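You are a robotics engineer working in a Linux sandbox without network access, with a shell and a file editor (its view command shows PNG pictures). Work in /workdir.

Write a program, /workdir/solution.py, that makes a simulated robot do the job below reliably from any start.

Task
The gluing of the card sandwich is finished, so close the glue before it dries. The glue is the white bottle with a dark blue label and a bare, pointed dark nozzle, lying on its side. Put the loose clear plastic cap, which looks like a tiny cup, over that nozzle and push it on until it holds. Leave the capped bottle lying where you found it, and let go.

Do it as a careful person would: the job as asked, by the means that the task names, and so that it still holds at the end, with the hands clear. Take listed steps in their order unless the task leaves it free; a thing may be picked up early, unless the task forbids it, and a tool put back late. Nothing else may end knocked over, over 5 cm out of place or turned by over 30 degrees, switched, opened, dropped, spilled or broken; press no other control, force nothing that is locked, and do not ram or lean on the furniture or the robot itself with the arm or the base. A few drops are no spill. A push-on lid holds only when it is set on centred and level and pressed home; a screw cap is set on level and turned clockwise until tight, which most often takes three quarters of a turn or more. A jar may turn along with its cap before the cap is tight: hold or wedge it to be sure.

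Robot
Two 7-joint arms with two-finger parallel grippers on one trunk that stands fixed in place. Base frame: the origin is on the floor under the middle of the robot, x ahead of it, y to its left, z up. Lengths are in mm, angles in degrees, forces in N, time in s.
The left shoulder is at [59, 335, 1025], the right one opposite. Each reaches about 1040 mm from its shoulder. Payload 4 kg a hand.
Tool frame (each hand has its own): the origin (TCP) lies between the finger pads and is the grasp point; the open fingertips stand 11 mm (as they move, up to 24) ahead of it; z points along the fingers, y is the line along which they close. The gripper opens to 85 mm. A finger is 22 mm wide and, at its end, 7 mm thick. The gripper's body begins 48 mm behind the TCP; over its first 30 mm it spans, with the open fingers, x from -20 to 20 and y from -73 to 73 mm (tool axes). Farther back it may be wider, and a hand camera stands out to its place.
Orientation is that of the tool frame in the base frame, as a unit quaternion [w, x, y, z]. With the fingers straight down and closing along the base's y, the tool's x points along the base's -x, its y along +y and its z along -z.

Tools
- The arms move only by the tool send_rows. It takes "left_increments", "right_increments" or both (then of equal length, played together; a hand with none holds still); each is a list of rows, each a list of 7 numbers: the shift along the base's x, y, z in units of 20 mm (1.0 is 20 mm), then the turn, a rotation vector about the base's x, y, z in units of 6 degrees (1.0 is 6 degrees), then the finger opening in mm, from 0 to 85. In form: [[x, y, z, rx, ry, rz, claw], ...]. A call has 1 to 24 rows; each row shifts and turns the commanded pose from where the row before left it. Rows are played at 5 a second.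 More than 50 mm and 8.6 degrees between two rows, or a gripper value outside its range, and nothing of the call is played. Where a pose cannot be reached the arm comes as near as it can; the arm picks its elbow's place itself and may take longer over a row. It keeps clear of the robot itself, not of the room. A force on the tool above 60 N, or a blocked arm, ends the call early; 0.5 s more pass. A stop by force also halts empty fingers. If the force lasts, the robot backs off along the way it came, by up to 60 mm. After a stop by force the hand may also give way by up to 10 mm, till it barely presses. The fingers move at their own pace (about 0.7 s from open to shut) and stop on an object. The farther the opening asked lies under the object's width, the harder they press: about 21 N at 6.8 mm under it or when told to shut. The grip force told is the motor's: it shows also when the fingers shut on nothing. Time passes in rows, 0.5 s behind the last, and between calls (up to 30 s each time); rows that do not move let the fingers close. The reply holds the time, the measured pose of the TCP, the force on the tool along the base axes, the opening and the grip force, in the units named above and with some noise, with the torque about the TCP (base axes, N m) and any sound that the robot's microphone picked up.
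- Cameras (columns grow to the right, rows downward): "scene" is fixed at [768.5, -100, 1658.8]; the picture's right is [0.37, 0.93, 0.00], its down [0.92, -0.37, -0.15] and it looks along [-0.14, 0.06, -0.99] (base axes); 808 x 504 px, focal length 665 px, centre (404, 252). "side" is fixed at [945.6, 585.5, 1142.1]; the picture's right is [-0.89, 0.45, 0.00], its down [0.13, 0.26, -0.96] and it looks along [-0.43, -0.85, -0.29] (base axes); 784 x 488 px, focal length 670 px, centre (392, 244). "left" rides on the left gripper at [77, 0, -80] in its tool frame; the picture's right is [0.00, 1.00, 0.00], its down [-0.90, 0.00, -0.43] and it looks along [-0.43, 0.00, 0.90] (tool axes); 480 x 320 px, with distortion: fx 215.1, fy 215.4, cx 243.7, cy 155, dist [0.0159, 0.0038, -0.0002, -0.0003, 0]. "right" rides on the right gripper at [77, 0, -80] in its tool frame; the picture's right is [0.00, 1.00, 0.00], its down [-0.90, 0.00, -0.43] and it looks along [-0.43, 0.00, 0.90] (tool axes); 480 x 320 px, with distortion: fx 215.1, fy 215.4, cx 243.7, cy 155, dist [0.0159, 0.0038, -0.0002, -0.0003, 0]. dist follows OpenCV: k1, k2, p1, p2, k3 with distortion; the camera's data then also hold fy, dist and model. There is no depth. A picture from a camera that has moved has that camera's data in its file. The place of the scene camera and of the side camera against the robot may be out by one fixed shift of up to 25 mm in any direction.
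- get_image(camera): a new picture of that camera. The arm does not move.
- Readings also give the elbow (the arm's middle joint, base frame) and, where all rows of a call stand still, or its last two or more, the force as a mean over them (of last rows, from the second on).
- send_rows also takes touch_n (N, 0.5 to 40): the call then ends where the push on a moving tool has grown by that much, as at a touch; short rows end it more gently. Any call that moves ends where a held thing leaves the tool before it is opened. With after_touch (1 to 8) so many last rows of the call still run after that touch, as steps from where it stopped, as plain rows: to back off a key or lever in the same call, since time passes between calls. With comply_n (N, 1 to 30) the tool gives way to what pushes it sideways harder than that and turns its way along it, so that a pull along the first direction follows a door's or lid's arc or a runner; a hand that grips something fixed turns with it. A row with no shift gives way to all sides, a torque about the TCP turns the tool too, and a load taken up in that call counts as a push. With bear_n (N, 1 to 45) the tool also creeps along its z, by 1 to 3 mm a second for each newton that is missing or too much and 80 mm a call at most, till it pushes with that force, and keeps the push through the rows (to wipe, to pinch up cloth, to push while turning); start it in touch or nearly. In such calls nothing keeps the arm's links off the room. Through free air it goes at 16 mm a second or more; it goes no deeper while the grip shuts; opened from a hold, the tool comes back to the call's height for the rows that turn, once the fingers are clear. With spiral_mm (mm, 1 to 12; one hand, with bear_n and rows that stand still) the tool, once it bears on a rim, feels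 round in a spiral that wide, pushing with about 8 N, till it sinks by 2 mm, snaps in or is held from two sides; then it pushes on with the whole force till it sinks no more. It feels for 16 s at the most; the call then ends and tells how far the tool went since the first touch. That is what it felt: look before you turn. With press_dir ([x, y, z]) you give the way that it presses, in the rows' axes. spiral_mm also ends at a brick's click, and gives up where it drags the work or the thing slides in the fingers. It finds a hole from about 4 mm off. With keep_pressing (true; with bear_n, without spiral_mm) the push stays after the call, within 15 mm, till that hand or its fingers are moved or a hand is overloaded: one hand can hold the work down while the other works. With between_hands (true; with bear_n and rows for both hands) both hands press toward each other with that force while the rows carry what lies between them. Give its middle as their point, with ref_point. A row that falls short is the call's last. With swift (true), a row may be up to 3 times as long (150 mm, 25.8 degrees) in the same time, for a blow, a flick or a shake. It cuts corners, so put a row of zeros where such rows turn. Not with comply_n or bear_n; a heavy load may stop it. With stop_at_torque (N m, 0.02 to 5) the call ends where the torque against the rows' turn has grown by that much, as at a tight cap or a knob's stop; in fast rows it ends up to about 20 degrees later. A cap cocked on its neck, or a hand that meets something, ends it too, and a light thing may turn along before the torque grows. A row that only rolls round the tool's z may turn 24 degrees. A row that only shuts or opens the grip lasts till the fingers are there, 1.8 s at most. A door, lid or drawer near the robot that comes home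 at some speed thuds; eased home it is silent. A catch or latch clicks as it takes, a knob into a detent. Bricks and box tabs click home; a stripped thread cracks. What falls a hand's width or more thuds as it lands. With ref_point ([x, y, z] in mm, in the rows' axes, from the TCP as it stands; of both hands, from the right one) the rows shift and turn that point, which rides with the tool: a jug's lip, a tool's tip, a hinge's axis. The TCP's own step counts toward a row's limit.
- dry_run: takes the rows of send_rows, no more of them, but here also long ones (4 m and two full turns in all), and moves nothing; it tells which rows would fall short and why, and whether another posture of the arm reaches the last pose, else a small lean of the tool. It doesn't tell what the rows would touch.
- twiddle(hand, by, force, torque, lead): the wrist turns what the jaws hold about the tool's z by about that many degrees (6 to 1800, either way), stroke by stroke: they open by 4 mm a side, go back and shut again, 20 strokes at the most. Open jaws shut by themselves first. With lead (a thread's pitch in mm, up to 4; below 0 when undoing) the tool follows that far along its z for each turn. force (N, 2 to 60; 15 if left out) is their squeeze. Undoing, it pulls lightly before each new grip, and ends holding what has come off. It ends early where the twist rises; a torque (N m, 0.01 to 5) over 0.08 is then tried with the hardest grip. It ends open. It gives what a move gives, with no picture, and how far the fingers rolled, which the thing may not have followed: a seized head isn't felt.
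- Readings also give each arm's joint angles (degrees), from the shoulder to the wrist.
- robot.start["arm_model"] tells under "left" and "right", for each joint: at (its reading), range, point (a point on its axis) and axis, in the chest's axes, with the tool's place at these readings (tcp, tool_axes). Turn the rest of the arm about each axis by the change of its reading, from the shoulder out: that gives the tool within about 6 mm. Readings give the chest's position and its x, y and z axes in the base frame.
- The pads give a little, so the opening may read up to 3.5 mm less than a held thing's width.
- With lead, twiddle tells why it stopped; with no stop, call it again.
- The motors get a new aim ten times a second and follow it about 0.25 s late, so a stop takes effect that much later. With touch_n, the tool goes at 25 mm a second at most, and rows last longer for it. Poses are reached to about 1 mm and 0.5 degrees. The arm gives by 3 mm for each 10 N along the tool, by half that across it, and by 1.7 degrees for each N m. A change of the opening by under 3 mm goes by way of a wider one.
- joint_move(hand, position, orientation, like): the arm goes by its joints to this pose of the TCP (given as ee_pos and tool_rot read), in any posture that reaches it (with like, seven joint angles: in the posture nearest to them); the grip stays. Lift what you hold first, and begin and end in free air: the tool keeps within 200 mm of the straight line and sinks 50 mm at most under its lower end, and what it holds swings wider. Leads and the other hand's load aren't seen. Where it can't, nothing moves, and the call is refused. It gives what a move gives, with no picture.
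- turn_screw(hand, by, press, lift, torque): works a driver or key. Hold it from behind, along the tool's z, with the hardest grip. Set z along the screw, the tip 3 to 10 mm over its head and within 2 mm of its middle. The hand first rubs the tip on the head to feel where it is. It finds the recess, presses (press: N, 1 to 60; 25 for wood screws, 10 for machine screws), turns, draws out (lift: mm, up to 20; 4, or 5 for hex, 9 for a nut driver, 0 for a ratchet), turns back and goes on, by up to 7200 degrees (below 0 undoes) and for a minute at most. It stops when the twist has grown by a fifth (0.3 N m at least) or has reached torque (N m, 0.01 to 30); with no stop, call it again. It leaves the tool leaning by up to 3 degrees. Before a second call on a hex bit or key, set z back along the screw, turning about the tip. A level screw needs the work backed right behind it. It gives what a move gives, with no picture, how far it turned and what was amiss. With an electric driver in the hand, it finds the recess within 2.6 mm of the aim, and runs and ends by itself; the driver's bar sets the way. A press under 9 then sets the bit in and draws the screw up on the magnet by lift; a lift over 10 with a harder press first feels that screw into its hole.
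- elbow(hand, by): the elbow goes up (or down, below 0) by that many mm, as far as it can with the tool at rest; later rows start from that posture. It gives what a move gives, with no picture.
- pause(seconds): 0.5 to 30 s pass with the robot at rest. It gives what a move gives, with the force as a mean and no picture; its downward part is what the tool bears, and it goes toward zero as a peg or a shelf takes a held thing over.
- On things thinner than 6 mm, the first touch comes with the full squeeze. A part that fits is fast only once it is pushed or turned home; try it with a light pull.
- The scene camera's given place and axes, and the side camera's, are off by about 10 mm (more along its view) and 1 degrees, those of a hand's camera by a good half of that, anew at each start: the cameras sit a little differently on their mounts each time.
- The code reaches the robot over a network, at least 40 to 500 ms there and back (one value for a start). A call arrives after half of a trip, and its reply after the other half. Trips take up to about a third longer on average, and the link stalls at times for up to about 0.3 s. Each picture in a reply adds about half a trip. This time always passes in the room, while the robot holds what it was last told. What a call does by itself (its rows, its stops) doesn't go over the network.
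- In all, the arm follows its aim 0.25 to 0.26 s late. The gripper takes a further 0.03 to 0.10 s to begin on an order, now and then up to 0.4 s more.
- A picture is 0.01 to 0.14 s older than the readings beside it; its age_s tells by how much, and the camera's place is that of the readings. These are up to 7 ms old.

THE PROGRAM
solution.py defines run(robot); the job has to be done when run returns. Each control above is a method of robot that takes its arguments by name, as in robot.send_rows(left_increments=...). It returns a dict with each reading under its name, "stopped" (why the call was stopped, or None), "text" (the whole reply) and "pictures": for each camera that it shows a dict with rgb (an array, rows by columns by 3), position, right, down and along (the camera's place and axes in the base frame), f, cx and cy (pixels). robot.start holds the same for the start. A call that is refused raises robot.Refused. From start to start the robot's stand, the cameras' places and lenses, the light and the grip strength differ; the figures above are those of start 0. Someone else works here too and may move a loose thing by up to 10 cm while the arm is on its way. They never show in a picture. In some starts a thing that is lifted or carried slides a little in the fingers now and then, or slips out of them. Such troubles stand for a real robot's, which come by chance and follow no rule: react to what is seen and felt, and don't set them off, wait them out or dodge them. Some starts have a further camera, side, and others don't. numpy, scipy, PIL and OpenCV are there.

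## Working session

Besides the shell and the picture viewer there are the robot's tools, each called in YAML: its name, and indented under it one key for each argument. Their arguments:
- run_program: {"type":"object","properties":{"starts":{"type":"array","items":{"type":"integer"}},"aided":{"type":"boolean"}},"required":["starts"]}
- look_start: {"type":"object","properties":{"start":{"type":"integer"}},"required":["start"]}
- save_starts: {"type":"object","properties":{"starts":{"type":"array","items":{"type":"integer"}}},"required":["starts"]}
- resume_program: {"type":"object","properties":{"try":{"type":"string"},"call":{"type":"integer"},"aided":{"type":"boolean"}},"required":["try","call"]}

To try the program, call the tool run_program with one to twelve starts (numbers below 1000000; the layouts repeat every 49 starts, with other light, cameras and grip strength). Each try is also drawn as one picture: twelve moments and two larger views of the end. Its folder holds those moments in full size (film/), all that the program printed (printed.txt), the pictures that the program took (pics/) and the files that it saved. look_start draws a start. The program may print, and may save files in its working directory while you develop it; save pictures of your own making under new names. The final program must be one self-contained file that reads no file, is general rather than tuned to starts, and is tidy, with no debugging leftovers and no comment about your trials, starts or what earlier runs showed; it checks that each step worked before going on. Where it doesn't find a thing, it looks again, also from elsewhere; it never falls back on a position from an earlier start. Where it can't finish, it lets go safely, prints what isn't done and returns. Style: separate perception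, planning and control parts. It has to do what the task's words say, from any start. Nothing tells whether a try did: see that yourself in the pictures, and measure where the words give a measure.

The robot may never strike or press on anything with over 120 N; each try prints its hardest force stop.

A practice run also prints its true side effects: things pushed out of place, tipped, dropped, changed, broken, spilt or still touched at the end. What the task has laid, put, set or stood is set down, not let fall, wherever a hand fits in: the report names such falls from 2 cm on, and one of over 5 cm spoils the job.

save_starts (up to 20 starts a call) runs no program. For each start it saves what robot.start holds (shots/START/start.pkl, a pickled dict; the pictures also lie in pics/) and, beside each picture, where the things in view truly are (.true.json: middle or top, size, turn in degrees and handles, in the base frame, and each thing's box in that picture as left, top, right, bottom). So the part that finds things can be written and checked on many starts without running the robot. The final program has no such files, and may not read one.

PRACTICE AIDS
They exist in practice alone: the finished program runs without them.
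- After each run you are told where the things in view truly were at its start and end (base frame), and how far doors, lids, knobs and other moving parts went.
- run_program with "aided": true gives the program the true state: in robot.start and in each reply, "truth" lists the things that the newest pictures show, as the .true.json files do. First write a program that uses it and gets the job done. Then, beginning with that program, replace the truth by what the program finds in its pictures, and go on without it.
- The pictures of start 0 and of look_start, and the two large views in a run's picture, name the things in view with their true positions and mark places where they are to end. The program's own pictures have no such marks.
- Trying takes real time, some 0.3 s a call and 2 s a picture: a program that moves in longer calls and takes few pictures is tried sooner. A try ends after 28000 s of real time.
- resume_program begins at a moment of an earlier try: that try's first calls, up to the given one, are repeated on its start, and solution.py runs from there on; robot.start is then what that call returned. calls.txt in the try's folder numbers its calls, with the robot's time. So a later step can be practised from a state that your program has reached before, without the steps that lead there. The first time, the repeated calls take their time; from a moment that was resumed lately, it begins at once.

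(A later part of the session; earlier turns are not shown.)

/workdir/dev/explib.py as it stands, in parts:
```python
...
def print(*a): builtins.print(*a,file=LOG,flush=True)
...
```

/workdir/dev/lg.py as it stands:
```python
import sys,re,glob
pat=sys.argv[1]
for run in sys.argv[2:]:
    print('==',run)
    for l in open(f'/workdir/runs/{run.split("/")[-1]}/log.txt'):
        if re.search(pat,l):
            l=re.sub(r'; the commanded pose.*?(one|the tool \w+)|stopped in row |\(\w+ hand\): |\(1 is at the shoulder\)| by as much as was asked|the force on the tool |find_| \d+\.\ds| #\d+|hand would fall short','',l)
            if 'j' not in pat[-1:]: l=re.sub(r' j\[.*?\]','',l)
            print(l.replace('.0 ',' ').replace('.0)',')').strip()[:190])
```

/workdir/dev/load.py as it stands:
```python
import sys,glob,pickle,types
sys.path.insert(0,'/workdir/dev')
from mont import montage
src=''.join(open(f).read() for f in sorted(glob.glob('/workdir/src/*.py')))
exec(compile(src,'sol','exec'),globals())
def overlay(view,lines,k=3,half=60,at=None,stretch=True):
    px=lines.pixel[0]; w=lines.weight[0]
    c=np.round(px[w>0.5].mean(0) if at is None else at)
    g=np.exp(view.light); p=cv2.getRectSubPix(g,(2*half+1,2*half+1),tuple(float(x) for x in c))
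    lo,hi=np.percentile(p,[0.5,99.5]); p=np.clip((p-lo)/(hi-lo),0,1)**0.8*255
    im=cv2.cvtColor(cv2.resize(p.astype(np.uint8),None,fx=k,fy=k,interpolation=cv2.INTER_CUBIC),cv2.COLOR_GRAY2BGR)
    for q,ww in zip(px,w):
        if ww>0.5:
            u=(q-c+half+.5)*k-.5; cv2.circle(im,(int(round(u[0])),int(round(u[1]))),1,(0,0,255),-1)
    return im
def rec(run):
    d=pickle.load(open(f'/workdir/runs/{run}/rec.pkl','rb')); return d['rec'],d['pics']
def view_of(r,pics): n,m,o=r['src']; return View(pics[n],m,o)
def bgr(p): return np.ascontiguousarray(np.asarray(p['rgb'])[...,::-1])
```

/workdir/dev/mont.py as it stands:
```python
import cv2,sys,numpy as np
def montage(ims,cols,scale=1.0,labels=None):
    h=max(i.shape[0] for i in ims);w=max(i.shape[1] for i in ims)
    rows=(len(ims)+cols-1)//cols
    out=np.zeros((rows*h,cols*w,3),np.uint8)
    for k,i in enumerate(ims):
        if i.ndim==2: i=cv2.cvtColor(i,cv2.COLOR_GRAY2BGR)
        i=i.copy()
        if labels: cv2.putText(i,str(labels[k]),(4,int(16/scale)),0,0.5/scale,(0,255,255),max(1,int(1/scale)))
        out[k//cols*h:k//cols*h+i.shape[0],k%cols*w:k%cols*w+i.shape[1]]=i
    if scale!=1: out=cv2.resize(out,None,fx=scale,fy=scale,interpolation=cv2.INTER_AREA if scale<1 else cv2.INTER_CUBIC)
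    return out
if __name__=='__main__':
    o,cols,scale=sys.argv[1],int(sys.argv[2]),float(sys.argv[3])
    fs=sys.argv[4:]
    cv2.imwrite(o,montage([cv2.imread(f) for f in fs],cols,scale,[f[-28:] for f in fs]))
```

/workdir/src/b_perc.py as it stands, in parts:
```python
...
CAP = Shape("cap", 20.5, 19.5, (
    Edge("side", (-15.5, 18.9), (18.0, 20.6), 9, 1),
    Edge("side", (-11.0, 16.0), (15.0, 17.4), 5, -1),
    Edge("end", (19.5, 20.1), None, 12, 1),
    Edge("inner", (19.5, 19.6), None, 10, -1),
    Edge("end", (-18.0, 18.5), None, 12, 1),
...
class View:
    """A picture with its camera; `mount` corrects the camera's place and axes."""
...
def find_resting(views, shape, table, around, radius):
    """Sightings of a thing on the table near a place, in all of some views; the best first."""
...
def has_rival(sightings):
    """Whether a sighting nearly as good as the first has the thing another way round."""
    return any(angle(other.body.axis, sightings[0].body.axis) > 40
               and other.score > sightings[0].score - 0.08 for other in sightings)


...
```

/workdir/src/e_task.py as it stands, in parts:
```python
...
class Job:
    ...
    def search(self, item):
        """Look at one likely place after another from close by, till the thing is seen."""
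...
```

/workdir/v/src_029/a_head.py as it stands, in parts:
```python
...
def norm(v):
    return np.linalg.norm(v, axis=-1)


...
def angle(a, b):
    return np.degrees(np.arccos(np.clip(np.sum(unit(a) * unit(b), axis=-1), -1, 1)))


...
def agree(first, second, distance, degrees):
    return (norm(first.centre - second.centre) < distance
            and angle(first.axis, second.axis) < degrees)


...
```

```bash
cd /workdir && python dev/lg.py '.' runs/033_start1146 | grep -v ' dry \|mount' | awk '($1>=234 && $1<=288) || /^!!/ && 0' | cut -c1-125 | sed 's/bring_together>//; s/ F([^)]*)//; s/ next [0-9. ]*T/ T/' | grep -v 'examine L\|resting cap'; echo ...;  python dev/lg.py 'held_cap|!!|fetch_cap>take L n3 .*ask32|L n.*left the tool|plan_grasps.*o[456]|resting.* bottle' runs/033_start1146 | grep -v ' dry \|check_grips\|hand was stopped' | cut -c1-135 | sed 's/bring_together>//; s/ F([^)]*)//; s/ next [0-9. ]*T/ T/' | awk '$1+0>=395 && $1+0<=890' | head -60
```

```text
234 track_held_cap 0.72 slid(0 0 0) 0.0
234 collar (751.5 -137.3 798.7) h90 p9 0.32 moved(-1 -3 4.5) T(748 -137 801) y11 t80 C(747 -57 815) y176 t82
235 t476 join L n9 (741.6 -17.8 824) ask32 w39.9 g19.9 og5.1
238 t483 fetch_bottle>set_down R n24 (734.6 -201.5 802.9) ask36.1 w39 g5.6 og19.4
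239 t486 fetch_bottle>set_down R n10 (729.5 -231.9 798.9) ask36.1 w39 g6.1 og19.9
240 t488 fetch_bottle>set_down R n20 (730.7 -231.4 791.4) ask36.1 w39 g5.7 og20.1 2 8 changed
241 t489 fetch_bottle>set_down R n2 (729.8 -231.6 793.1) ask36.1 w39 g5.8 og19.7
242 t491 set_down>draw_back R n3 (729.9 -231.6 793.2) ask50 w50.1 g0.1 og19.5
243 t493 set_down>draw_back R n6 (722.2 -221.2 852.7) ask50 w50.1 g0 og20.1
244 t495 set_down>draw_back R n3 (722.1 -221.1 852.8) ask85 w85.3 g0.1 og19.1
246 t497 examine>make_room L n8 (740.6 45.2 824.2) ask32 w31.8 g0.1 og0  8 the held thing left the tool
247 t499 search>draw_back L n3 (740.5 45.5 823.3) ask50 w49.9 g0 og0
248 t502 search>draw_back L n8 (682.2 94 884.7) ask50 w49.9 g0 og0.1
249 t503 search>draw_back L n3 (682.1 93.8 884.9) ask85 w84.9 g0.1 og0.1
265 t533 likely_places>far_views L n7 (636.7 158.2 983.2) ask85 w84.9 g0 og0.2
266 changes (771.7 -187.1)3.5 (771.3 -106.5)1.5 T(755 -119 780) y-114 t93
268 t545 examine>make_room R n7 (724 -365.5 851.9) ask85 w85.3 g0 og0
274 plan_grasps
274 plan_grasps
280 t559 reach_over>rake L n7 (761.1 -149.1 834.3) ask85 w84.9 g0.1 og0.1
281 t562 reach_over>rake L n3 (761.2 -149 834.7) ask4 w3.7 g0.1 og0.1
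282 t564 reach_over>rake L n10 (761.5 -149 822.8) ask4 w3.7 g0.1 og0 2 6 changed
283 t568 reach_over>rake L n18 (771.4 -86.4 840.8) ask4 w3.7 g0.1 og0.1 3
284 t570 reach_over>rake L n4 (771.7 -85.8 871.7) ask4 w3.7 g0.1 og0
285 t571 search>draw_back L n3 (771.5 -85.9 871.3) ask50 w50 g0 og0
286 t574 search>draw_back L n8 (751 -17.8 932.5) ask50 w50 g0.1 og0.1
287 t576 search>draw_back L n3 (751.1 -17.8 932.3) ask85 w85.4 g0.1 og0
...
613 plan_grasps 25.8 o64 z(0.7 -0.4 -0.5) (0 0 13) h180 p-60
619 t1171 fetch_cap>take L n3 (746.7 -107 787.1) ask32 w40.6 g21.2 og0.1
629 plan_grasps 16.3 o64 z(0.1 -0.2 -1) (0 0 13) h0 p0
636 t1206 fetch_cap>take L n3 (756.8 82.5 790.5) ask32 w39.8 g17.4 og0.1
647 plan_grasps 3.5 o64 z(0.7 0.2 -0.7) (-1.4 0 13.4) h180 p45
654 t1247 fetch_cap>take L n3 (762.6 100.6 786.1) ask32 w40.3 g21.5 og0.1
657 resting bottle (747.8 -207.1 776.5) h-119 p-0 0.57 T(743 -208 779) y152 t90
657 plan_grasps 2 o64 z(0.1 0.2 -1) (-16.4 0 6.6) h180 p-15
660 resting bottle (744.8 -207.2 779) h-119 p0 0.68 T(743 -208 779) y152 t90
677 held_cap (719.4 54.8 803.1) h-83 p-33 0.46 slid(6.6 -2.5 -4.7) 3 T(716 61 811) y-12 t64
680 held_cap (723.3 56.4 804.1) h-54 p-29 0.45 slid(6.4 -2.3 -4.8) 3.4 T(716 60 811) y16 t68
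683 held_cap (718.3 53.6 803.6) h-109 p-27 0.53 slid(5.4 -2.2 -4.7) 3.8 T(718 61 811) y-27 t71
687 t1296 inspect_cap L n10 (711.5 69.3 817.8) ask32 w34.5 g0.1 og5.6  2 the held thing left the tool
699 plan_grasps 21.3 o64 z(0.8 -0.4 -0.5) (0 0 13) h0 p-30
706 t1333 fetch_cap>take L n3 (686.3 7.8 786.1) ask32 w40.4 g17.2 og5.4
717 plan_grasps 15.5 o64 z(0.3 -0 -1) (0 0 13) h0 p0
723 t1371 fetch_cap>take L n3 (769.3 103.7 789.1) ask32 w40 g17 og6.6
733 plan_grasps 3.5 o64 z(0.7 0.2 -0.7) (-1.4 0 13.4) h180 p45
740 t1408 fetch_cap>take L n3 (766.2 102 785) ask32 w40 g15.3 og6.4
749 held_cap (714.5 55.4 811.8) h-81 p-29 0.54 slid(1.5 -0.6 2.8) 1.8 T(714 57 814) y-71 t60
752 held_cap (714.2 54.4 810.2) h-50 p-26 0.63 slid(0.5 -0.4 2.8) 0.5 T(713 55 811) y-50 t64
755 held_cap (714.6 57.4 811.6) h-106 p-26 0.68 slid(0.4 -0.2 2.9) 1.2 T(715 59 813) y-65 t64
759 t1432 inspect_cap L n10 (712.2 64.8 817.6) ask32 w32.1 g0.1 og5.8  9 the held thing left the tool
765 plan_grasps 21.3 o64 z(0.7 -0.4 -0.5) (0 0 13) h0 p-30
772 t1458 fetch_cap>take L n3 (680.5 -2 784.1) ask32 w40.3 g19.7 og6.2
774 t1465 fetch_cap>set_down L n24 (744 73.2 808.1) ask32 w32.1 g0.6 og5.9  20 the held thing left the tool
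780 plan_grasps 3.8 o64 z(0.6 0.4 -0.7) (-1.4 0 13.4) h180 p45
787 t1494 fetch_cap>take L n3 (780.8 56.2 788) ask32 w41 g21.7 og6.3
796 held_cap (721.1 53.8 805.6) h-80 p-30 0.56 slid(4.6 -0.3 -2.8) 0.9 T(721 56 808) y-154 t58
806 plan_grasps 3.4 o64 z(0.3 -0.7 -0.7) (-1.4 0 13.4) h180 p45
813 t1544 fetch_cap>take L n3 (803 94.8 785.5) ask32 w41.4 g17.7 og5.6
821 held_cap (718 54.6 812.8) h-81 p-29 0.51 slid(1.3 -0.4 1.1) 1.5 T(718 56 814) y-16 t60
824 held_cap (713.2 56.5 809.6) h-51 p-26 0.53 slid(0.8 -0.2 1.2) 0.6 T(712 57 811) y12 t64
826 t1555 inspect_cap L n9 (709 63.6 817.5) ask32 w32.2 g0 og6.2  7 the held thing left the tool
835 plan_grasps 0.5 o64 z(0.6 -0.3 -0.8) (-1.3 0 13.5) h180 p50
841 t1584 fetch_cap>take L n3 (741 6.1 792.6) ask32 w40 g17.3 og6.5
849 held_cap (721.3 55.3 807.2) h-79 p-31 0.63 slid(3.4 -0.1 -4.6) 1.1 T(721 56 809) y62 t58
852 held_cap (721.1 57.7 808.9) h-49 p-26 0.66 slid(2.8 -0.2 -4.4) 1.4 T(721 58 810) y76 t63
855 held_cap (719.9 55.4 809.2) h-104 p-28 0.78 slid(3 0.2 -4.5) 1.3 T(720 57 810) y59 t62
872 resting bottle (761.3 -140.1 779) h92 p-0 0.75 T(760 -141 779) y-88 t90
872 plan_grasps 3 o64 z(0.2 0 -1) (-17 0 14) h180 p0
875 resting bottle (760.1 -140.1 778.2) h92 p-0 0.57 T(760 -141 779) y-88 t90
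888 held_cap (751.3 60.7 810.5) h-90 p-31 0.79 slid(0.2 0 -0) 0.3 T(751 62 812) y59 t59
```

```bash
cd /workdir && python - <<'E'
import glob,re,numpy as np
T=[];F=[];single=[]
for f in sorted(glob.glob('runs/0[123]*/log.txt')):
    if int(f[5:8])<18: continue
    prev=[];last=None
    for l in open(f):
        m=re.search(r'(\d+) find_resting \S+ cap \((.*?)\) h(\S+) p(\S+) (\S+) next.* T\((.*?)\)',l)
        if 'take L' in l or 'rake L' in l: prev=[]
        if not m or m[1]==last: continue
        last=m[1]
        c=np.array(m[2].split(),float);h,p=np.radians([float(m[3]),float(m[4])]);s=float(m[5]);t=np.array(m[6].split(),float)
        a=np.array([np.cos(h)*np.cos(p),np.sin(h)*np.cos(p),np.sin(p)])
        ok=np.linalg.norm(c-t)<6
        if not ok: single.append(s)
        for c2,a2,s2 in prev[-3:]:
            if np.linalg.norm(c-c2)<4 and a@a2>0.96: (T if ok else F).append((round(s+s2,2),min(s,s2),f[5:-8],m[1]))
        prev.append((c,a,s))
print(sorted(F)[::-1][:10]); print([x[:2] for x in sorted(T)[:25]]); print(len(single),np.percentile(single,[50,75,90,95,99,100]))
E
```

```text
[]
[(0.43, 0.16), (0.5, 0.16), (0.52, 0.16), (0.53, 0.22), (0.54, 0.23), (0.61, 0.16), (0.61, 0.27), (0.61, 0.27), (0.61, 0.28), (0.62, 0.3), (0.63, 0.27), (0.63, 0.3), (0.64, 0.32), (0.65, 0.16), (0.65, 0.32), (0.65, 0.32), (0.66, 0.25), (0.66, 0.32), (0.67, 0.33), (0.68, 0.29), (0.68, 0.32), (0.68, 0.32), (0.68, 0.32), (0.68, 0.32), (0.69, 0.32)]
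58 [0.145  0.205  0.266  0.4965 0.7    0.7   ]
```

```bash
cd /workdir && cat > dev/t_conf.py <<'E'
from load import *
np.set_printoptions(precision=2,suppress=True,linewidth=160)
for run in sys.argv[1:]:
    R,P=rec(run)
    for r in R:
        if r['fn']!='set': continue
        out=[];prev=[]
        for k in ('near0','near1','near5','near4'):
            if k not in r['views']: continue
            n,m,o=r['views'][k]; v=View(P[n],m,o)
            f=find_resting([v],CAP,r['table'],r['centre'],130)
            if not f: continue
            ok=norm(f[0].body.centre-r['centre'])<7; okax=angle(f[0].body.axis,r['axis'])<25
            conf=any(agree(f[0].body,p.body,4,15) and p.score>.2 for p in prev)
            out.append(f"{f[0].score:.2f}{'T' if ok and okax else 't' if ok else 'F'}{'r' if has_rival(f) else ''}{'*' if conf else ''}")
            prev.append(f[0])
        print(run,r['centre'],*out,flush=True)
E
export OMP_NUM_THREADS=1; python dev/t_conf.py 019_start1 020_start10 > /tmp/a.txt & OMP_NUM_THREADS=1 python dev/t_conf.py 021_start10; wait; cat /tmp/a.txt
```

```text
(no output)
```

```bash
cd /workdir && head -12 dev/matset.py; grep -l LIES runs/*/log.txt; export OMP_NUM_THREADS=1; grep -l LIES runs/*/log.txt | cut -d/ -f2 | xargs -P2 -n1 python dev/t_conf.py
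```

```text
from load import *
import load
def sets():
    for f in sorted(glob.glob('/workdir/runs/015*/rec.pkl')):
        run=f.split('/')[-2]; R,P=rec(run)
        ref=[r for r in R if r['fn']=='find_resting'][0]['src']
        for k,r in enumerate(r for r in R if r['fn']=='set'):
            yield dict(name=f'{run[9:]}.{k}',body=Body(r['centre'],r['axis']),table=r['table'],src={k:(P[s[0]],s[1],s[2]) for k,s in dict(r['views'],ref=ref).items()})
S=[s for s in sets() if all(k in s['src'] for k in ('near0','near1','near4','near5','near6'))]
def V(s,k): return View(*s['src'][k])
if __name__=='__main__':
    print(len(S),[sum(round(s['body'].axis[2])==k for s in S) for k in(-1,0,1)])
runs/013_start1/log.txt
runs/013_start10/log.txt
runs/013_start13/log.txt
runs/013_start16/log.txt
runs/013_start2/log.txt
runs/013_start4/log.txt
runs/013_start5/log.txt
runs/013_start6/log.txt
runs/015_start1/log.txt
runs/015_start10/log.txt
runs/015_start13/log.txt
runs/015_start14/log.txt
runs/015_start16/log.txt
runs/015_start4/log.txt
runs/015_start7/log.txt
015_start1 [882. -60. 781.] 0.32T 0.27T* 0.25T* 0.19Tr*
015_start10 [918. -34. 782.] 0.30Fr 0.24Fr 0.11Fr 0.20Fr
015_start1 [957. -66. 782.] 0.20Fr 0.16Fr 0.18Fr 0.20Fr
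015_start10 [900.   3. 781.] 0.19Fr 0.31Tr 0.11Fr 0.11Fr
015_start1 [878. -91. 781.] 0.20F 0.28F 0.25T 0.17Fr
015_start10 [912. 194. 781.] 0.20Fr 0.35T 0.26Fr 0.24Fr
015_start1 [910. -14. 781.] 0.22Fr 0.38Fr 0.19Fr* 0.16Tr
015_start10 [869.  70. 780.] 0.32T 0.37T* 0.34T* 0.27Tr*
015_start13 [910. -32. 782.] 0.17Fr 0.32F 0.14Fr 0.16Fr
015_start14 [944.  24. 781.] 0.29T 0.13Tr* 0.23Tr* 0.18Fr
015_start13 [941. -11. 781.] 0.25F 0.32Fr 0.19Fr 0.18Fr
015_start14 [997. 219. 781.] 0.33T 0.32Tr* 0.32T* 0.21Fr
015_start14 [947.  63. 781.] 0.19Fr 0.19F 0.20Fr 0.15Fr
015_start13 [917. 134. 781.] 0.18Fr 0.24Fr 0.24T 0.20Fr
015_start13 [884. 117. 781.] 0.25T 0.39T* 0.40T* 0.26Tr*
015_start16 [885.  63. 781.] 0.32Fr 0.30Fr 0.26Fr 0.17Fr
015_start4 [873.  62. 781.] 0.27T 0.13Fr 0.25F 0.16Fr
015_start16 [945. 203. 782.] 0.26Tr 0.23Fr 0.36T* 0.28Fr
015_start4 [928.  85. 782.] 0.16Fr 0.22Fr 0.23Fr 0.12Fr
015_start16 [955.  84. 782.] 0.34Fr 0.29Fr 0.23F 0.27Fr
015_start16 [915.  42. 781.] 0.19Fr
015_start4 [934.  94. 781.] 0.20Fr 0.24Fr 0.28Fr 0.09Fr
015_start4 [903. -29. 781.] 0.18F
015_start7 [899. -32. 782.] 0.18Fr 0.44F 0.17Fr 0.22F
015_start7 [914. -35. 782.] 0.15Fr 0.30Fr 0.17Fr 0.22Fr
015_start7 [950.  36. 781.] 0.23F 0.29F 0.23Fr 0.22F
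015_start7 [936. 100. 781.] 0.26Fr 0.23Tr 0.36Tr* 0.26Tr*
```

```bash
cd /workdir && ls && ls runs | tail -5 && wc -l src/*.py && cat src/a_head.py src/e_task.py
```

```text
dev
pics
runs
shots
solution.py
src
start0
v
032_start1146
033_start1146
033_start18
033_start3
033_start4
   99 src/a_head.py
  445 src/b_perc.py
  288 src/c_plan.py
  135 src/d_ctrl.py
  523 src/e_task.py
 1490 total
"""Put the clear cap on the glue bottle and leave the bottle lying where it was.

One hand takes the cap so that its camera looks through it. The other lifts the
bottle a little, with a grip too light to squeeze glue out. The two meet just
above the table, where the cap is centred by sight, slid on and pressed home.

Lengths are in mm, angles in degrees, forces in N.
"""
import contextlib
import copy
import itertools
from collections import namedtuple

import cv2
import numpy as np
from scipy.spatial.transform import Rotation

# =============================================================================
# Geometry
# =============================================================================

UP = np.array([0.0, 0.0, 1.0])
TOOL_Y, TOOL_Z = np.eye(3)[1:]

Pose = namedtuple("Pose", "pos rot")        # a tool frame; rot's columns are its axes
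Body = namedtuple("Body", "centre axis")    # the axis points to the nozzle or the mouth


class Trouble(Exception):
    """A step did not work."""


def norm(v):
    return np.linalg.norm(v, axis=-1)


def unit(v):
    v = np.asarray(v, float)
    return v / np.maximum(norm(v), 1e-9)[..., None]


def across(v, axis):
    """The part of v that is perpendicular to a unit axis."""
    return v - np.sum(v * axis, axis=-1, keepdims=True) * axis


def level(v):
    return across(v, UP)


def bearing(degrees):
    a = np.radians(degrees)
    return np.stack([np.cos(a), np.sin(a), np.zeros_like(a)], axis=-1)


def angle(a, b):
    return np.degrees(np.arccos(np.clip(np.sum(unit(a) * unit(b), axis=-1), -1, 1)))


def turn(rotation_vector):
    return Rotation.from_rotvec(rotation_vector, degrees=True).as_matrix()


def turn_between(start, end):
    return Rotation.from_matrix(end @ start.T).as_rotvec(degrees=True)


def swing(a, b):
    """The rotation vector of the shortest turn from direction a to direction b."""
    return unit(np.cross(a, b)) * angle(a, b)


def frame(first, second):
    second = unit(across(second, first))
    return np.column_stack([first, second, np.cross(first, second)])


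def shifted(pose, by):
    return Pose(pose.pos + by, pose.rot)


def to_tool(pose, body):
    return Body((body.centre - pose.pos) @ pose.rot, body.axis @ pose.rot)


def to_base(pose, body):
    return Body(pose.pos + pose.rot @ body.centre, pose.rot @ body.axis)


def agree(first, second, distance, degrees):
    return (norm(first.centre - second.centre) < distance
            and angle(first.axis, second.axis) < degrees)


def fingertip_reach(opening):
    """How far the fingertips stand ahead of the TCP; they swing on 57 mm links."""
    return np.sqrt(57.0 ** 2 - (opening / 2 - 5.2) ** 2) - 32.8




# =============================================================================
# The job
# =============================================================================

ATTEMPTS, SEARCHES = 24, 3      # how many may fail before the job is given up
SEEN_FAINTLY, GLIMPSED, SEEN, SEEN_SHARPLY = 0.18, 0.33, 0.40, 0.68     # outline scores
WORK_AREA = np.array([550.0, 0.0, 0.0]), 600.0      # the middle and radius of what is searched
# Where a hand stands for one close look after another: (back, aside, over, lean).
STANCES = ((80, 0, 60, 58), (70, 90, 55, 56), (110, 0, 45, 66), (70, -90, 55, 56))
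# Where the cap is aimed each time it is offered to the collar: (above, beside) its centre.
AIMS = ((0, 0.2), (0, 0.2), (0.6, 0.5), (-0.6, 0.5), (0, -0.5), (0, 0.2), (0.9, -0.3), (-0.9, -0.3))


class Item:
    """The bottle or the cap, and what is known of it."""

    def __init__(self, shape):
        self.shape, self.name = shape, shape.name
        self.hand = None        # the hand that deals with it
        self.place = None       # the Body where it was last known to be
        self.untouched = False  # whether it was seen resting there and left alone since
        self.hold = None        # the Body in that hand's frame, while it is held
        self.home = None        # the Body where it was first seen
        self.misses = 0         # how many searches for it have failed


class Job:
    def __init__(self, robot):
        self.link = Link(robot)
        self.hands = [Hand(self.link, "left"), Hand(self.link, "right")]
        self.items = self.cap, self.bottle = Item(CAP), Item(BOTTLE)
        self.table = -np.inf
        self.overviews = {}     # each hand's view of the table before anything was touched
        self.capped = self.returned = False

    def do(self):
        """Work through the steps; after a trouble, go on from what is then in hand."""
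        for _ in range(ATTEMPTS):
            try:
                if not self.cap.hand:
                    self.survey()
                if not self.capped:
                    self.fetch_cap()
                    self.fetch_bottle()
                    self.join()
                self.put_back()
                return
            except Trouble as trouble:
                print(f"Trouble: {trouble}.")
                self.note_grips()
                if any(item.misses >= SEARCHES for item in self.items):
                    return

    # ---- moving about -------------------------------------------------------

    def note_grips(self):
        """Note where the held things are; returns those that are held no longer."""
        held = [item for item in self.items if item.hold]
        for item in held:
            item.place = to_base(item.hand.pose, item.hold)
            item.hold = item.hold if item.hand.loaded else None
        return [item for item in held if not item.hold]

    def check_grips(self):
        for item in self.note_grips():
            raise Trouble(f"the {item.name} is not between the fingers")

    def lying(self):
        """The things that rest on the table on their own."""
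        loose = [self.bottle] if self.capped else self.items
        return [item for item in loose if item.place and not item.hold]

    def balls(self, hand):
        """The room that a hand and its load take up."""
        return np.vstack([hand_balls(hand.opening)] + [
            body_balls(item.shape, item.hold) for item in self.items
            if item.hold and item.hand is hand])

    def route(self, hand, pose, then=()):
        """A route to a pose that the arm can follow, and go on from as given; or None."""
        things = [item.place.centre for item in self.lying()]
        routes = plan_routes(hand.arm, hand.pose, pose, self.balls(hand), self.table, things,
                             keep_level=self.bottle.hold and self.bottle.hand is hand)
        return next((route for route in routes if hand.can_follow([*route, *then])), None)

    def travel(self, hand, route):
        try:
            hand.move(route, CARRY if hand.loaded else TRAVEL)
        finally:
            self.check_grips()

    def go(self, hand, poses):
        """Go to the first of some poses that can be reached; tells whether one could."""
        route = next(filter(None, (self.route(hand, pose) for pose in poses)), None)
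        if route:
            self.travel(hand, route)
        return bool(route)

    def make_room(self, hand, place):
        """Move the other hand to its own side of a place where this one is to work."""
        other, = (each for each in self.hands if each is not hand)
        lacking = 230 - (other.pose.pos - place) @ other.arm.aside
        if lacking > 10:
            self.go(other, [shifted(other.pose, share * (lacking + 30) * other.arm.aside)
                            for share in (1, 0.7, 0.4)])

    def unwind(self, hand):
        """Free an empty hand's wrist, high over the table; tells whether it was wound up."""
        if not hand.wound:
            return False
        high = plan_lookouts(hand.arm)[0]
        self.go(hand, [shifted(hand.pose, (high.pos - hand.pose.pos) * UP), high, hover(hand.pose)])
        with contextlib.suppress(Trouble):
            hand.unwind(high)
        return not hand.wound

    # ---- finding things -----------------------------------------------------

    def on_table(self, place):
        return level(place) + (self.table + REST_HEIGHT) * UP

    def far_views(self, hands):
        """Sets of views of the whole work area, one for each hand, each from somewhere else."""
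        for poses in zip(*(plan_lookouts(hand.arm) for hand in hands)):
            for hand, pose in zip(hands, poses):
                self.make_room(hand, pose.pos)
                self.go(hand, [pose])
            yield [hand.look() for hand in hands]

    def survey(self):
        """Measure the table's height, find both things, and give each to a hand."""
        for views in self.far_views(self.hands):
            height, match = find_table(*views)
            if match > 0.25:
                break
        else:
            raise Trouble("the table top was not made out")
        self.table, self.overviews = height, dict(zip(self.hands, views))
        bottle, cap = self.bottle, self.cap
        self.search(bottle)
        bottle.home = bottle.home or self.first_seen(bottle)
        self.search(cap)
        cap.home = cap.place
        cap_is_left = cap.home.centre[1] > bottle.home.centre[1]
        cap.hand, bottle.hand = self.hands if cap_is_left else self.hands[::-1]

    def first_seen(self, item):
        """Where the overviews show a thing that someone may have moved since."""
        found = self.glimpses(item, self.overviews.values(), (item.place.centre, 160))
        first, score = max(found, key=lambda sighting: sighting.score, default=(None, 0))
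        return first if score > SEEN and not agree(first, item.place, 10, 6) else item.place

    def glimpses(self, item, views, area=WORK_AREA):
        return [sighting for view in views
                for sighting in find_resting([view], item.shape, self.table, *area)
                if sighting.score > GLIMPSED]

    def likely_places(self, item, hands):
        """Where a thing was, then where something looks like it or has newly come to lie."""
        if item.place:
            yield self.on_table(item.place.centre)
        else:
            yield from best_places(self.glimpses(item, self.overviews.values()))
        for number, views in enumerate(self.far_views(hands)):
            yield from best_places(self.glimpses(item, views))
            if number == 0 and item.place:
                changes = find_changes(views[0], self.overviews[hands[0]], self.table, *WORK_AREA)
                yield from sorted(best_places(changes), key=lambda at: norm(at - item.place.centre))
        yield from best_places(self.glimpses(item, [View(self.link.picture("scene"))]))

    def search(self, item):
        """Look at one likely place after another from close by, till the thing is seen."""
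        hands, tried = [item.hand] if item.hand else self.hands, []
        for hand in hands:
            if hand.opening < WIDE_OPEN:
                self.draw_back(hand)
        for place in self.likely_places(item, hands):
            if all(norm(place - other) > 40 for other in tried):
                tried.append(place)
                hand = min(hands, key=lambda each: norm(place - each.arm.shoulder))
                if self.examine(item, hand, place):
                    return
        item.misses += 1
        raise Trouble(f"the {item.name} was not found")

    def examine(self, item, hand, place):
        """Look at a place from one side after another; tells whether the thing is there."""
        views = []
        self.make_room(hand, place)
        for stance in STANCES:
            poses = plan_close_look(hand.arm, place, stance)
            if self.go(hand, poses) or (self.unwind(hand) and self.go(hand, poses)):
                views.append(hand.look())
                found = find_resting(views[-1:], item.shape, self.table, place, 130)
                if self.note_place(item, found, SEEN):
                    return True
                if found and found[0].score > SEEN:
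                    place = found[0].body.centre
        if item is self.bottle or len(views) < 3:
            return False
        plain = [unpatterned(view, set(views) - {view}, self.table) for view in views]
        found = find_resting(plain, unshaded(CAP), self.table, place, 50)
        return self.note_place(item, found[:1], SEEN_FAINTLY)

    def note_place(self, item, sightings, least):
        """Take the best sighting for a thing's place if it is good enough and has no rival."""
        sure = bool(sightings) and sightings[0].score > least and not has_rival(sightings)
        if sure:
            item.place, item.untouched = sightings[0].body, True
            self.table += (item.place.centre[2] - REST_HEIGHT - self.table) / 2
        return sure

    def still_there(self, item):
        """Whether a new picture shows a thing where it was; its place is then refined."""
        found = find_resting([item.hand.look()], item.shape, self.table, item.place.centre, 60)
        same = [sighting for sighting in found if agree(sighting.body, item.place, 5, 5)
                and sighting.score > found[0].score - 0.08]
        return self.note_place(item, same, SEEN)

    # ---- taking and setting down --------------------------------------------

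    def rake(self, item):
        """Roll a thing that lies too far off to be gripped toward the robot."""
        hand = item.hand
        item.untouched = False
        for start, end in plan_rakes(hand.arm, item.place):
            route = self.route(hand, shifted(start, 30 * UP), then=[start, end])
            if route:
                self.travel(hand, route)
                hand.set_opening(4)
                hand.feel(start.pos - hand.pose.pos, 2, APPROACH)
                hand.feel(end.pos - start.pos, 3, APPROACH)
                hand.shift(30 * UP, CARRY)
                return
        raise Trouble(f"the {item.name} cannot be reached")

    def hover_over(self, item, plan):
        """Go to where the best possible grasp begins; returns that grasp, or None."""
        others = [body_balls(each.shape, each.place) for each in self.lying() if each is not item]
        self.make_room(item.hand, item.place.centre)
        for grasp in plan(item.place, np.vstack([NO_BALLS] + others)):
            route = self.route(item.hand, hover(grasp.pose), then=[grasp.pose])
            if route:
                self.travel(item.hand, route)
                return grasp
        return None

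    def reach_over(self, item, plan):
        """Hover over a thing once two looks agree on its place; returns the grasp to make."""
        steady = False
        for _ in range(8):
            expected = item.place
            grasp = self.hover_over(item, plan)
            if grasp and (steady or self.still_there(item)):
                return grasp._replace(pose=carried(grasp.pose, expected, item.place))
            if not grasp and not self.unwind(item.hand):
                self.rake(item)
            self.search(item)
            steady = agree(expected, item.place, 5, 8)
        raise Trouble(f"the {item.name} did not come to lie still within reach")

    def take(self, item, plan):
        """Grip a thing where it rests; `plan` gives the grasps for its place and obstacles."""
        hand = item.hand
        if not item.untouched:
            self.search(item)
        grasp = self.reach_over(item, plan)
        item.untouched = False
        hand.set_opening(grasp.opening)
        hand.follow([hover(grasp.pose, 35), grasp.pose], APPROACH, touch_n=4)
        if norm(hand.pose.pos - grasp.pose.pos) > 5:
            raise Trouble(f"the fingers met something on their way to the {item.name}")
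        if item is self.bottle and not self.capped:
            hand.grip_gently(2 * BOTTLE.radius)
        else:
            hand.set_opening(FIRM_GRIP)
        if not hand.loaded:
            raise Trouble(f"the fingers missed the {item.name}")
        item.hold = grasp.hold

    def draw_back(self, hand):
        """Open the fingers, at first only as far as the table allows, and draw them back."""
        hand.set_opening(max(hand.opening, 50))
        hand.follow([hover(hand.pose, 60)], CARRY)
        hand.set_opening(WIDE_OPEN)

    def rests(self, item):
        """(cost, body) pairs of a thing set down at its home."""
        home = item.home._replace(centre=self.on_table(item.home.centre))
        return (bottle_rests if item is self.bottle else cap_rests)(item.hand.arm, home)

    def set_down(self, item):
        """Lower a held thing onto the table, at its home if that can be reached, and let go."""
        hand, goals = item.hand, self.rests(item)
        placings = [(extra, *hand.arm.placing(item.hold, goal, self.table - 3))
                    for extra, goal in goals]
        ranked = cheapest([(extra + cost, pose) for extra, cost, pose in placings], len(goals))
        self.go(hand, [shifted(pose, 12 * UP) for _, pose in ranked])
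        height = lowest(hand.pose, self.balls(hand)) - self.table
        if not hand.feel(-(max(height, 0) + 20) * UP, 2):
            raise Trouble(f"no table was felt under the {item.name}")
        hand.follow([shifted(hand.pose, UP)], APPROACH)
        item.place, item.hold = to_base(hand.pose, item.hold), None
        self.draw_back(hand)

    def fetch_cap(self):
        """Take the cap from behind; one that lies awkwardly is first turned over."""
        cap, arm = self.cap, self.cap.hand.arm

        def plan(body, obstacles):
            yield from plan_grasps(arm, cap_holds(), body, [(0, body)], obstacles)
            yield from plan_grasps(arm, turnover_holds(), body, self.rests(cap), obstacles)

        for _ in range(4):
            if cap.hold and fit_for_joining(cap.hold):
                return
            if cap.hold:
                self.set_down(cap)
            self.take(cap, plan)
        raise Trouble("the cap was not turned the right way")

    def fetch_bottle(self):
        """Take the bottle at its balance point, in a way that allows laying it back."""
        bottle = self.bottle

        def plan(body, obstacles):
            return plan_grasps(bottle.hand.arm, bottle_holds(), body, self.rests(bottle), obstacles)

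        if bottle.hold and not balanced(bottle.hold):
            self.set_down(bottle)
        if not bottle.hold:
            self.take(bottle, plan)

    def measure_bottle(self):
        """See how the bottle now sits between the fingers; tells whether it was made out."""
        bottle = self.bottle
        view = bottle.hand.look()
        body, score = find_held_bottle(view, to_base(view.tool, bottle.hold))
        if score > GLIMPSED:
            bottle.place, bottle.hold = body, to_tool(view.tool, body)
        return score > GLIMPSED

    # ---- joining ------------------------------------------------------------

    def choose_meeting(self):
        """The best meeting that both hands can reach; without one, the bottle is let go."""
        bottle, cap = self.bottle, self.cap
        for meeting in plan_meetings(bottle.hand.arm, bottle.hold, cap.hand.arm, cap.hold,
                                     (bottle.home.centre, cap.home.centre), self.table):
            if (self.route(cap.hand, meeting.cap_pose)
                    and self.route(bottle.hand, meeting.bottle_pose)):
                return meeting
        self.set_down(bottle)
        raise Trouble("the hands cannot meet as they hold the things")

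    def inspect_cap(self, waiting):
        """Measure the cap between the fingers against the bare table."""
        cap, measures = self.cap, []
        for pose in plan_inspections(cap.hand.arm, cap.hold, waiting, self.table):
            if self.go(cap.hand, [pose]):
                view = cap.hand.look()
                body, score = find_held_cap(view, to_base(view.tool, cap.hold))
                measures.append((-score, to_tool(view.tool, body)))
                if score > SEEN_SHARPLY:
                    break
        clear = [hold for cost, hold in cheapest(measures, 1) if -cost > SEEN]
        cap.hold = clear[0] if clear else cap.hold
        if not (clear and fit_for_joining(cap.hold)):
            self.set_down(cap)
            raise Trouble("the cap sat badly between the fingers")

    def hold_out_bottle(self, pose):
        """Carry the bottle to where the hands meet, and make up for any slip on the way."""
        bottle = self.bottle
        wanted = to_base(pose, bottle.hold)
        for _ in range(3):
            if not self.go(bottle.hand, [pose]):
                raise Trouble("the bottle cannot be held out")
            if not self.measure_bottle():
                self.set_down(bottle)
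                raise Trouble("the bottle sat badly between the fingers")
            if agree(bottle.place, wanted, 12, 5):
                return
            pose = carried(bottle.hand.pose, bottle.place, wanted)

    def bring_together(self):
        """Hold the bottle out, and the cap in line with it a little way off."""
        cap, meeting = self.cap, self.choose_meeting()
        self.inspect_cap(to_base(meeting.cap_pose, cap.hold))
        self.hold_out_bottle(meeting.bottle_pose)
        pose = carried(meeting.cap_pose, to_base(meeting.cap_pose, cap.hold),
                       facing(self.bottle.place, STAND_OFF))
        if not self.go(cap.hand, [pose]):
            raise Trouble("the cap cannot be brought before the nozzle")

    def sight_collar(self):
        """Measure the bottle's place by looking through the cap."""
        bottle, cap = self.bottle, self.cap
        view = cap.hand.look()
        expected = to_base(view.tool, cap.hold)
        body, score = track_held_cap(view, expected)
        if score < SEEN or not agree(body, expected, 10, 3):
            raise Trouble("the cap has slid between the fingers")
        cap.place, cap.hold = body, to_tool(view.tool, body)
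        bottle.place, score = find_collar(view, bottle.place)
        if score < GLIMPSED:
            raise Trouble("the collar was not seen through the cap")
        bottle.hold = to_tool(bottle.hand.pose, bottle.place)

    def cap_route(self, places):
        """The poses of the cap's hand that take the cap through some places."""
        return [carried(self.cap.hand.pose, self.cap.place, place) for place in places]

    def slide_on(self):
        """Slide the cap over the collar to its seat; where its rim catches, aim anew."""
        bottle, cap = self.bottle, self.cap
        self.sight_collar()
        for aim in AIMS:
            approach = self.cap_route([facing(bottle.place, ENTRY_GAP)])
            cap.hand.move(approach, APPROACH, touch_n=3)
            self.sight_collar()
            entry = self.cap_route(plan_entry(bottle.place, aim))
            touched = (cap.hand.follow(entry, CREEP, touch_n=2.5)
                       or cap.hand.feel(-10 * bottle.place.axis, 2.5))
            gap = gap_between(bottle.place, to_base(cap.hand.pose, cap.hold))
            if touched and gap < -SEAT_DEPTH / 2:
                return
            self.check_grips()
            if not touched:
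                raise Trouble("the cap did not come to its seat")
        raise Trouble("the cap's rim kept catching on the collar")

    def mend_grips(self):
        """If one of the joined things has left its fingers, grip it where the other holds it."""
        for item, other in itertools.permutations(self.items):
            hand = item.hand
            if other.hand.loaded and not hand.loaded:
                place = facing(to_base(other.hand.pose, other.hold), -SEAT_DEPTH)
                pose = carried(hand.pose, to_base(hand.pose, item.hold), place)
                hand.set_opening(56)
                hand.follow([pose], APPROACH, touch_n=4)
                hand.set_opening(FIRM_GRIP)
                item.hold = to_tool(hand.pose, place)
        self.check_grips()

    def press_home(self):
        """Press harder and harder till the cap snaps on, and try it with a pull."""
        bottle, hand = self.bottle, self.cap.hand
        self.mend_grips()
        bottle.hand.tighten(BRACING)        # only now that the nozzle is covered
        for force in (13, 18, 24):
            hand.feel(-(10 + 2.5 * force) * bottle.place.axis, force, APPROACH)
            self.mend_grips()
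            if self.link.heard_snap:
                break
        if not hand.feel(25 * bottle.place.axis, 3 if self.link.heard_snap else 8):
            raise Trouble("the cap does not hold")
        self.mend_grips()

    def join(self):
        bottle, cap = self.bottle, self.cap
        self.bring_together()
        waiting, gentle = cap.hand.pose, bottle.hand.opening
        self.link.heard_snap = False
        try:
            self.slide_on()
            self.press_home()
            self.capped, cap.hold = True, None
            cap.hand.set_opening(56)
        finally:
            if bottle.hand.opening < gentle and not self.capped:
                bottle.hand.set_opening(gentle)
            out = (waiting.pos - cap.hand.pose.pos) @ bottle.place.axis
            cap.hand.shift(max(out, 0) * bottle.place.axis)
        self.draw_back(cap.hand)
        self.measure_bottle()
        self.make_room(bottle.hand, bottle.hand.pose.pos)

    # ---- finishing ----------------------------------------------------------

    def put_back(self):
        """Lay the capped bottle where it was found, and see that it lies there."""
        bottle = self.bottle
        for _ in range(3):
            if bottle.hold:
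                self.set_down(bottle)
            self.search(bottle)
            self.returned = agree(bottle.place, bottle.home, 38, 20)
            if self.returned:
                return
            self.fetch_bottle()
        raise Trouble("the bottle did not stay in its place")

    def withdraw(self):
        """Set down whatever is still held, and take the hands clear."""
        for item in self.items:
            if item.hold:
                with contextlib.suppress(Trouble):
                    self.set_down(item)
        for hand in self.hands:
            with contextlib.suppress(Trouble):
                if hand.loaded:
                    hand.feel(-70 * UP, 2)
                if hand.opening < WIDE_OPEN:
                    self.draw_back(hand)
                self.go(hand, [resting_pose(hand.arm), shifted(hand.pose, 100 * UP)])


def run(robot):
    job = Job(robot)
    try:
        job.do()
    except Exception as fault:      # whatever goes wrong, nothing may be left in the hands
        print(f"Fault: {fault!r}.")
    job.withdraw()
    if not job.capped:
        print("Not done: the cap is not on the glue bottle.")
    elif not job.returned:
        print("Not done: the capped bottle was not seen lying where it was found.")
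    else:
        print("Done: the glue is closed and lies where it was found.")
```

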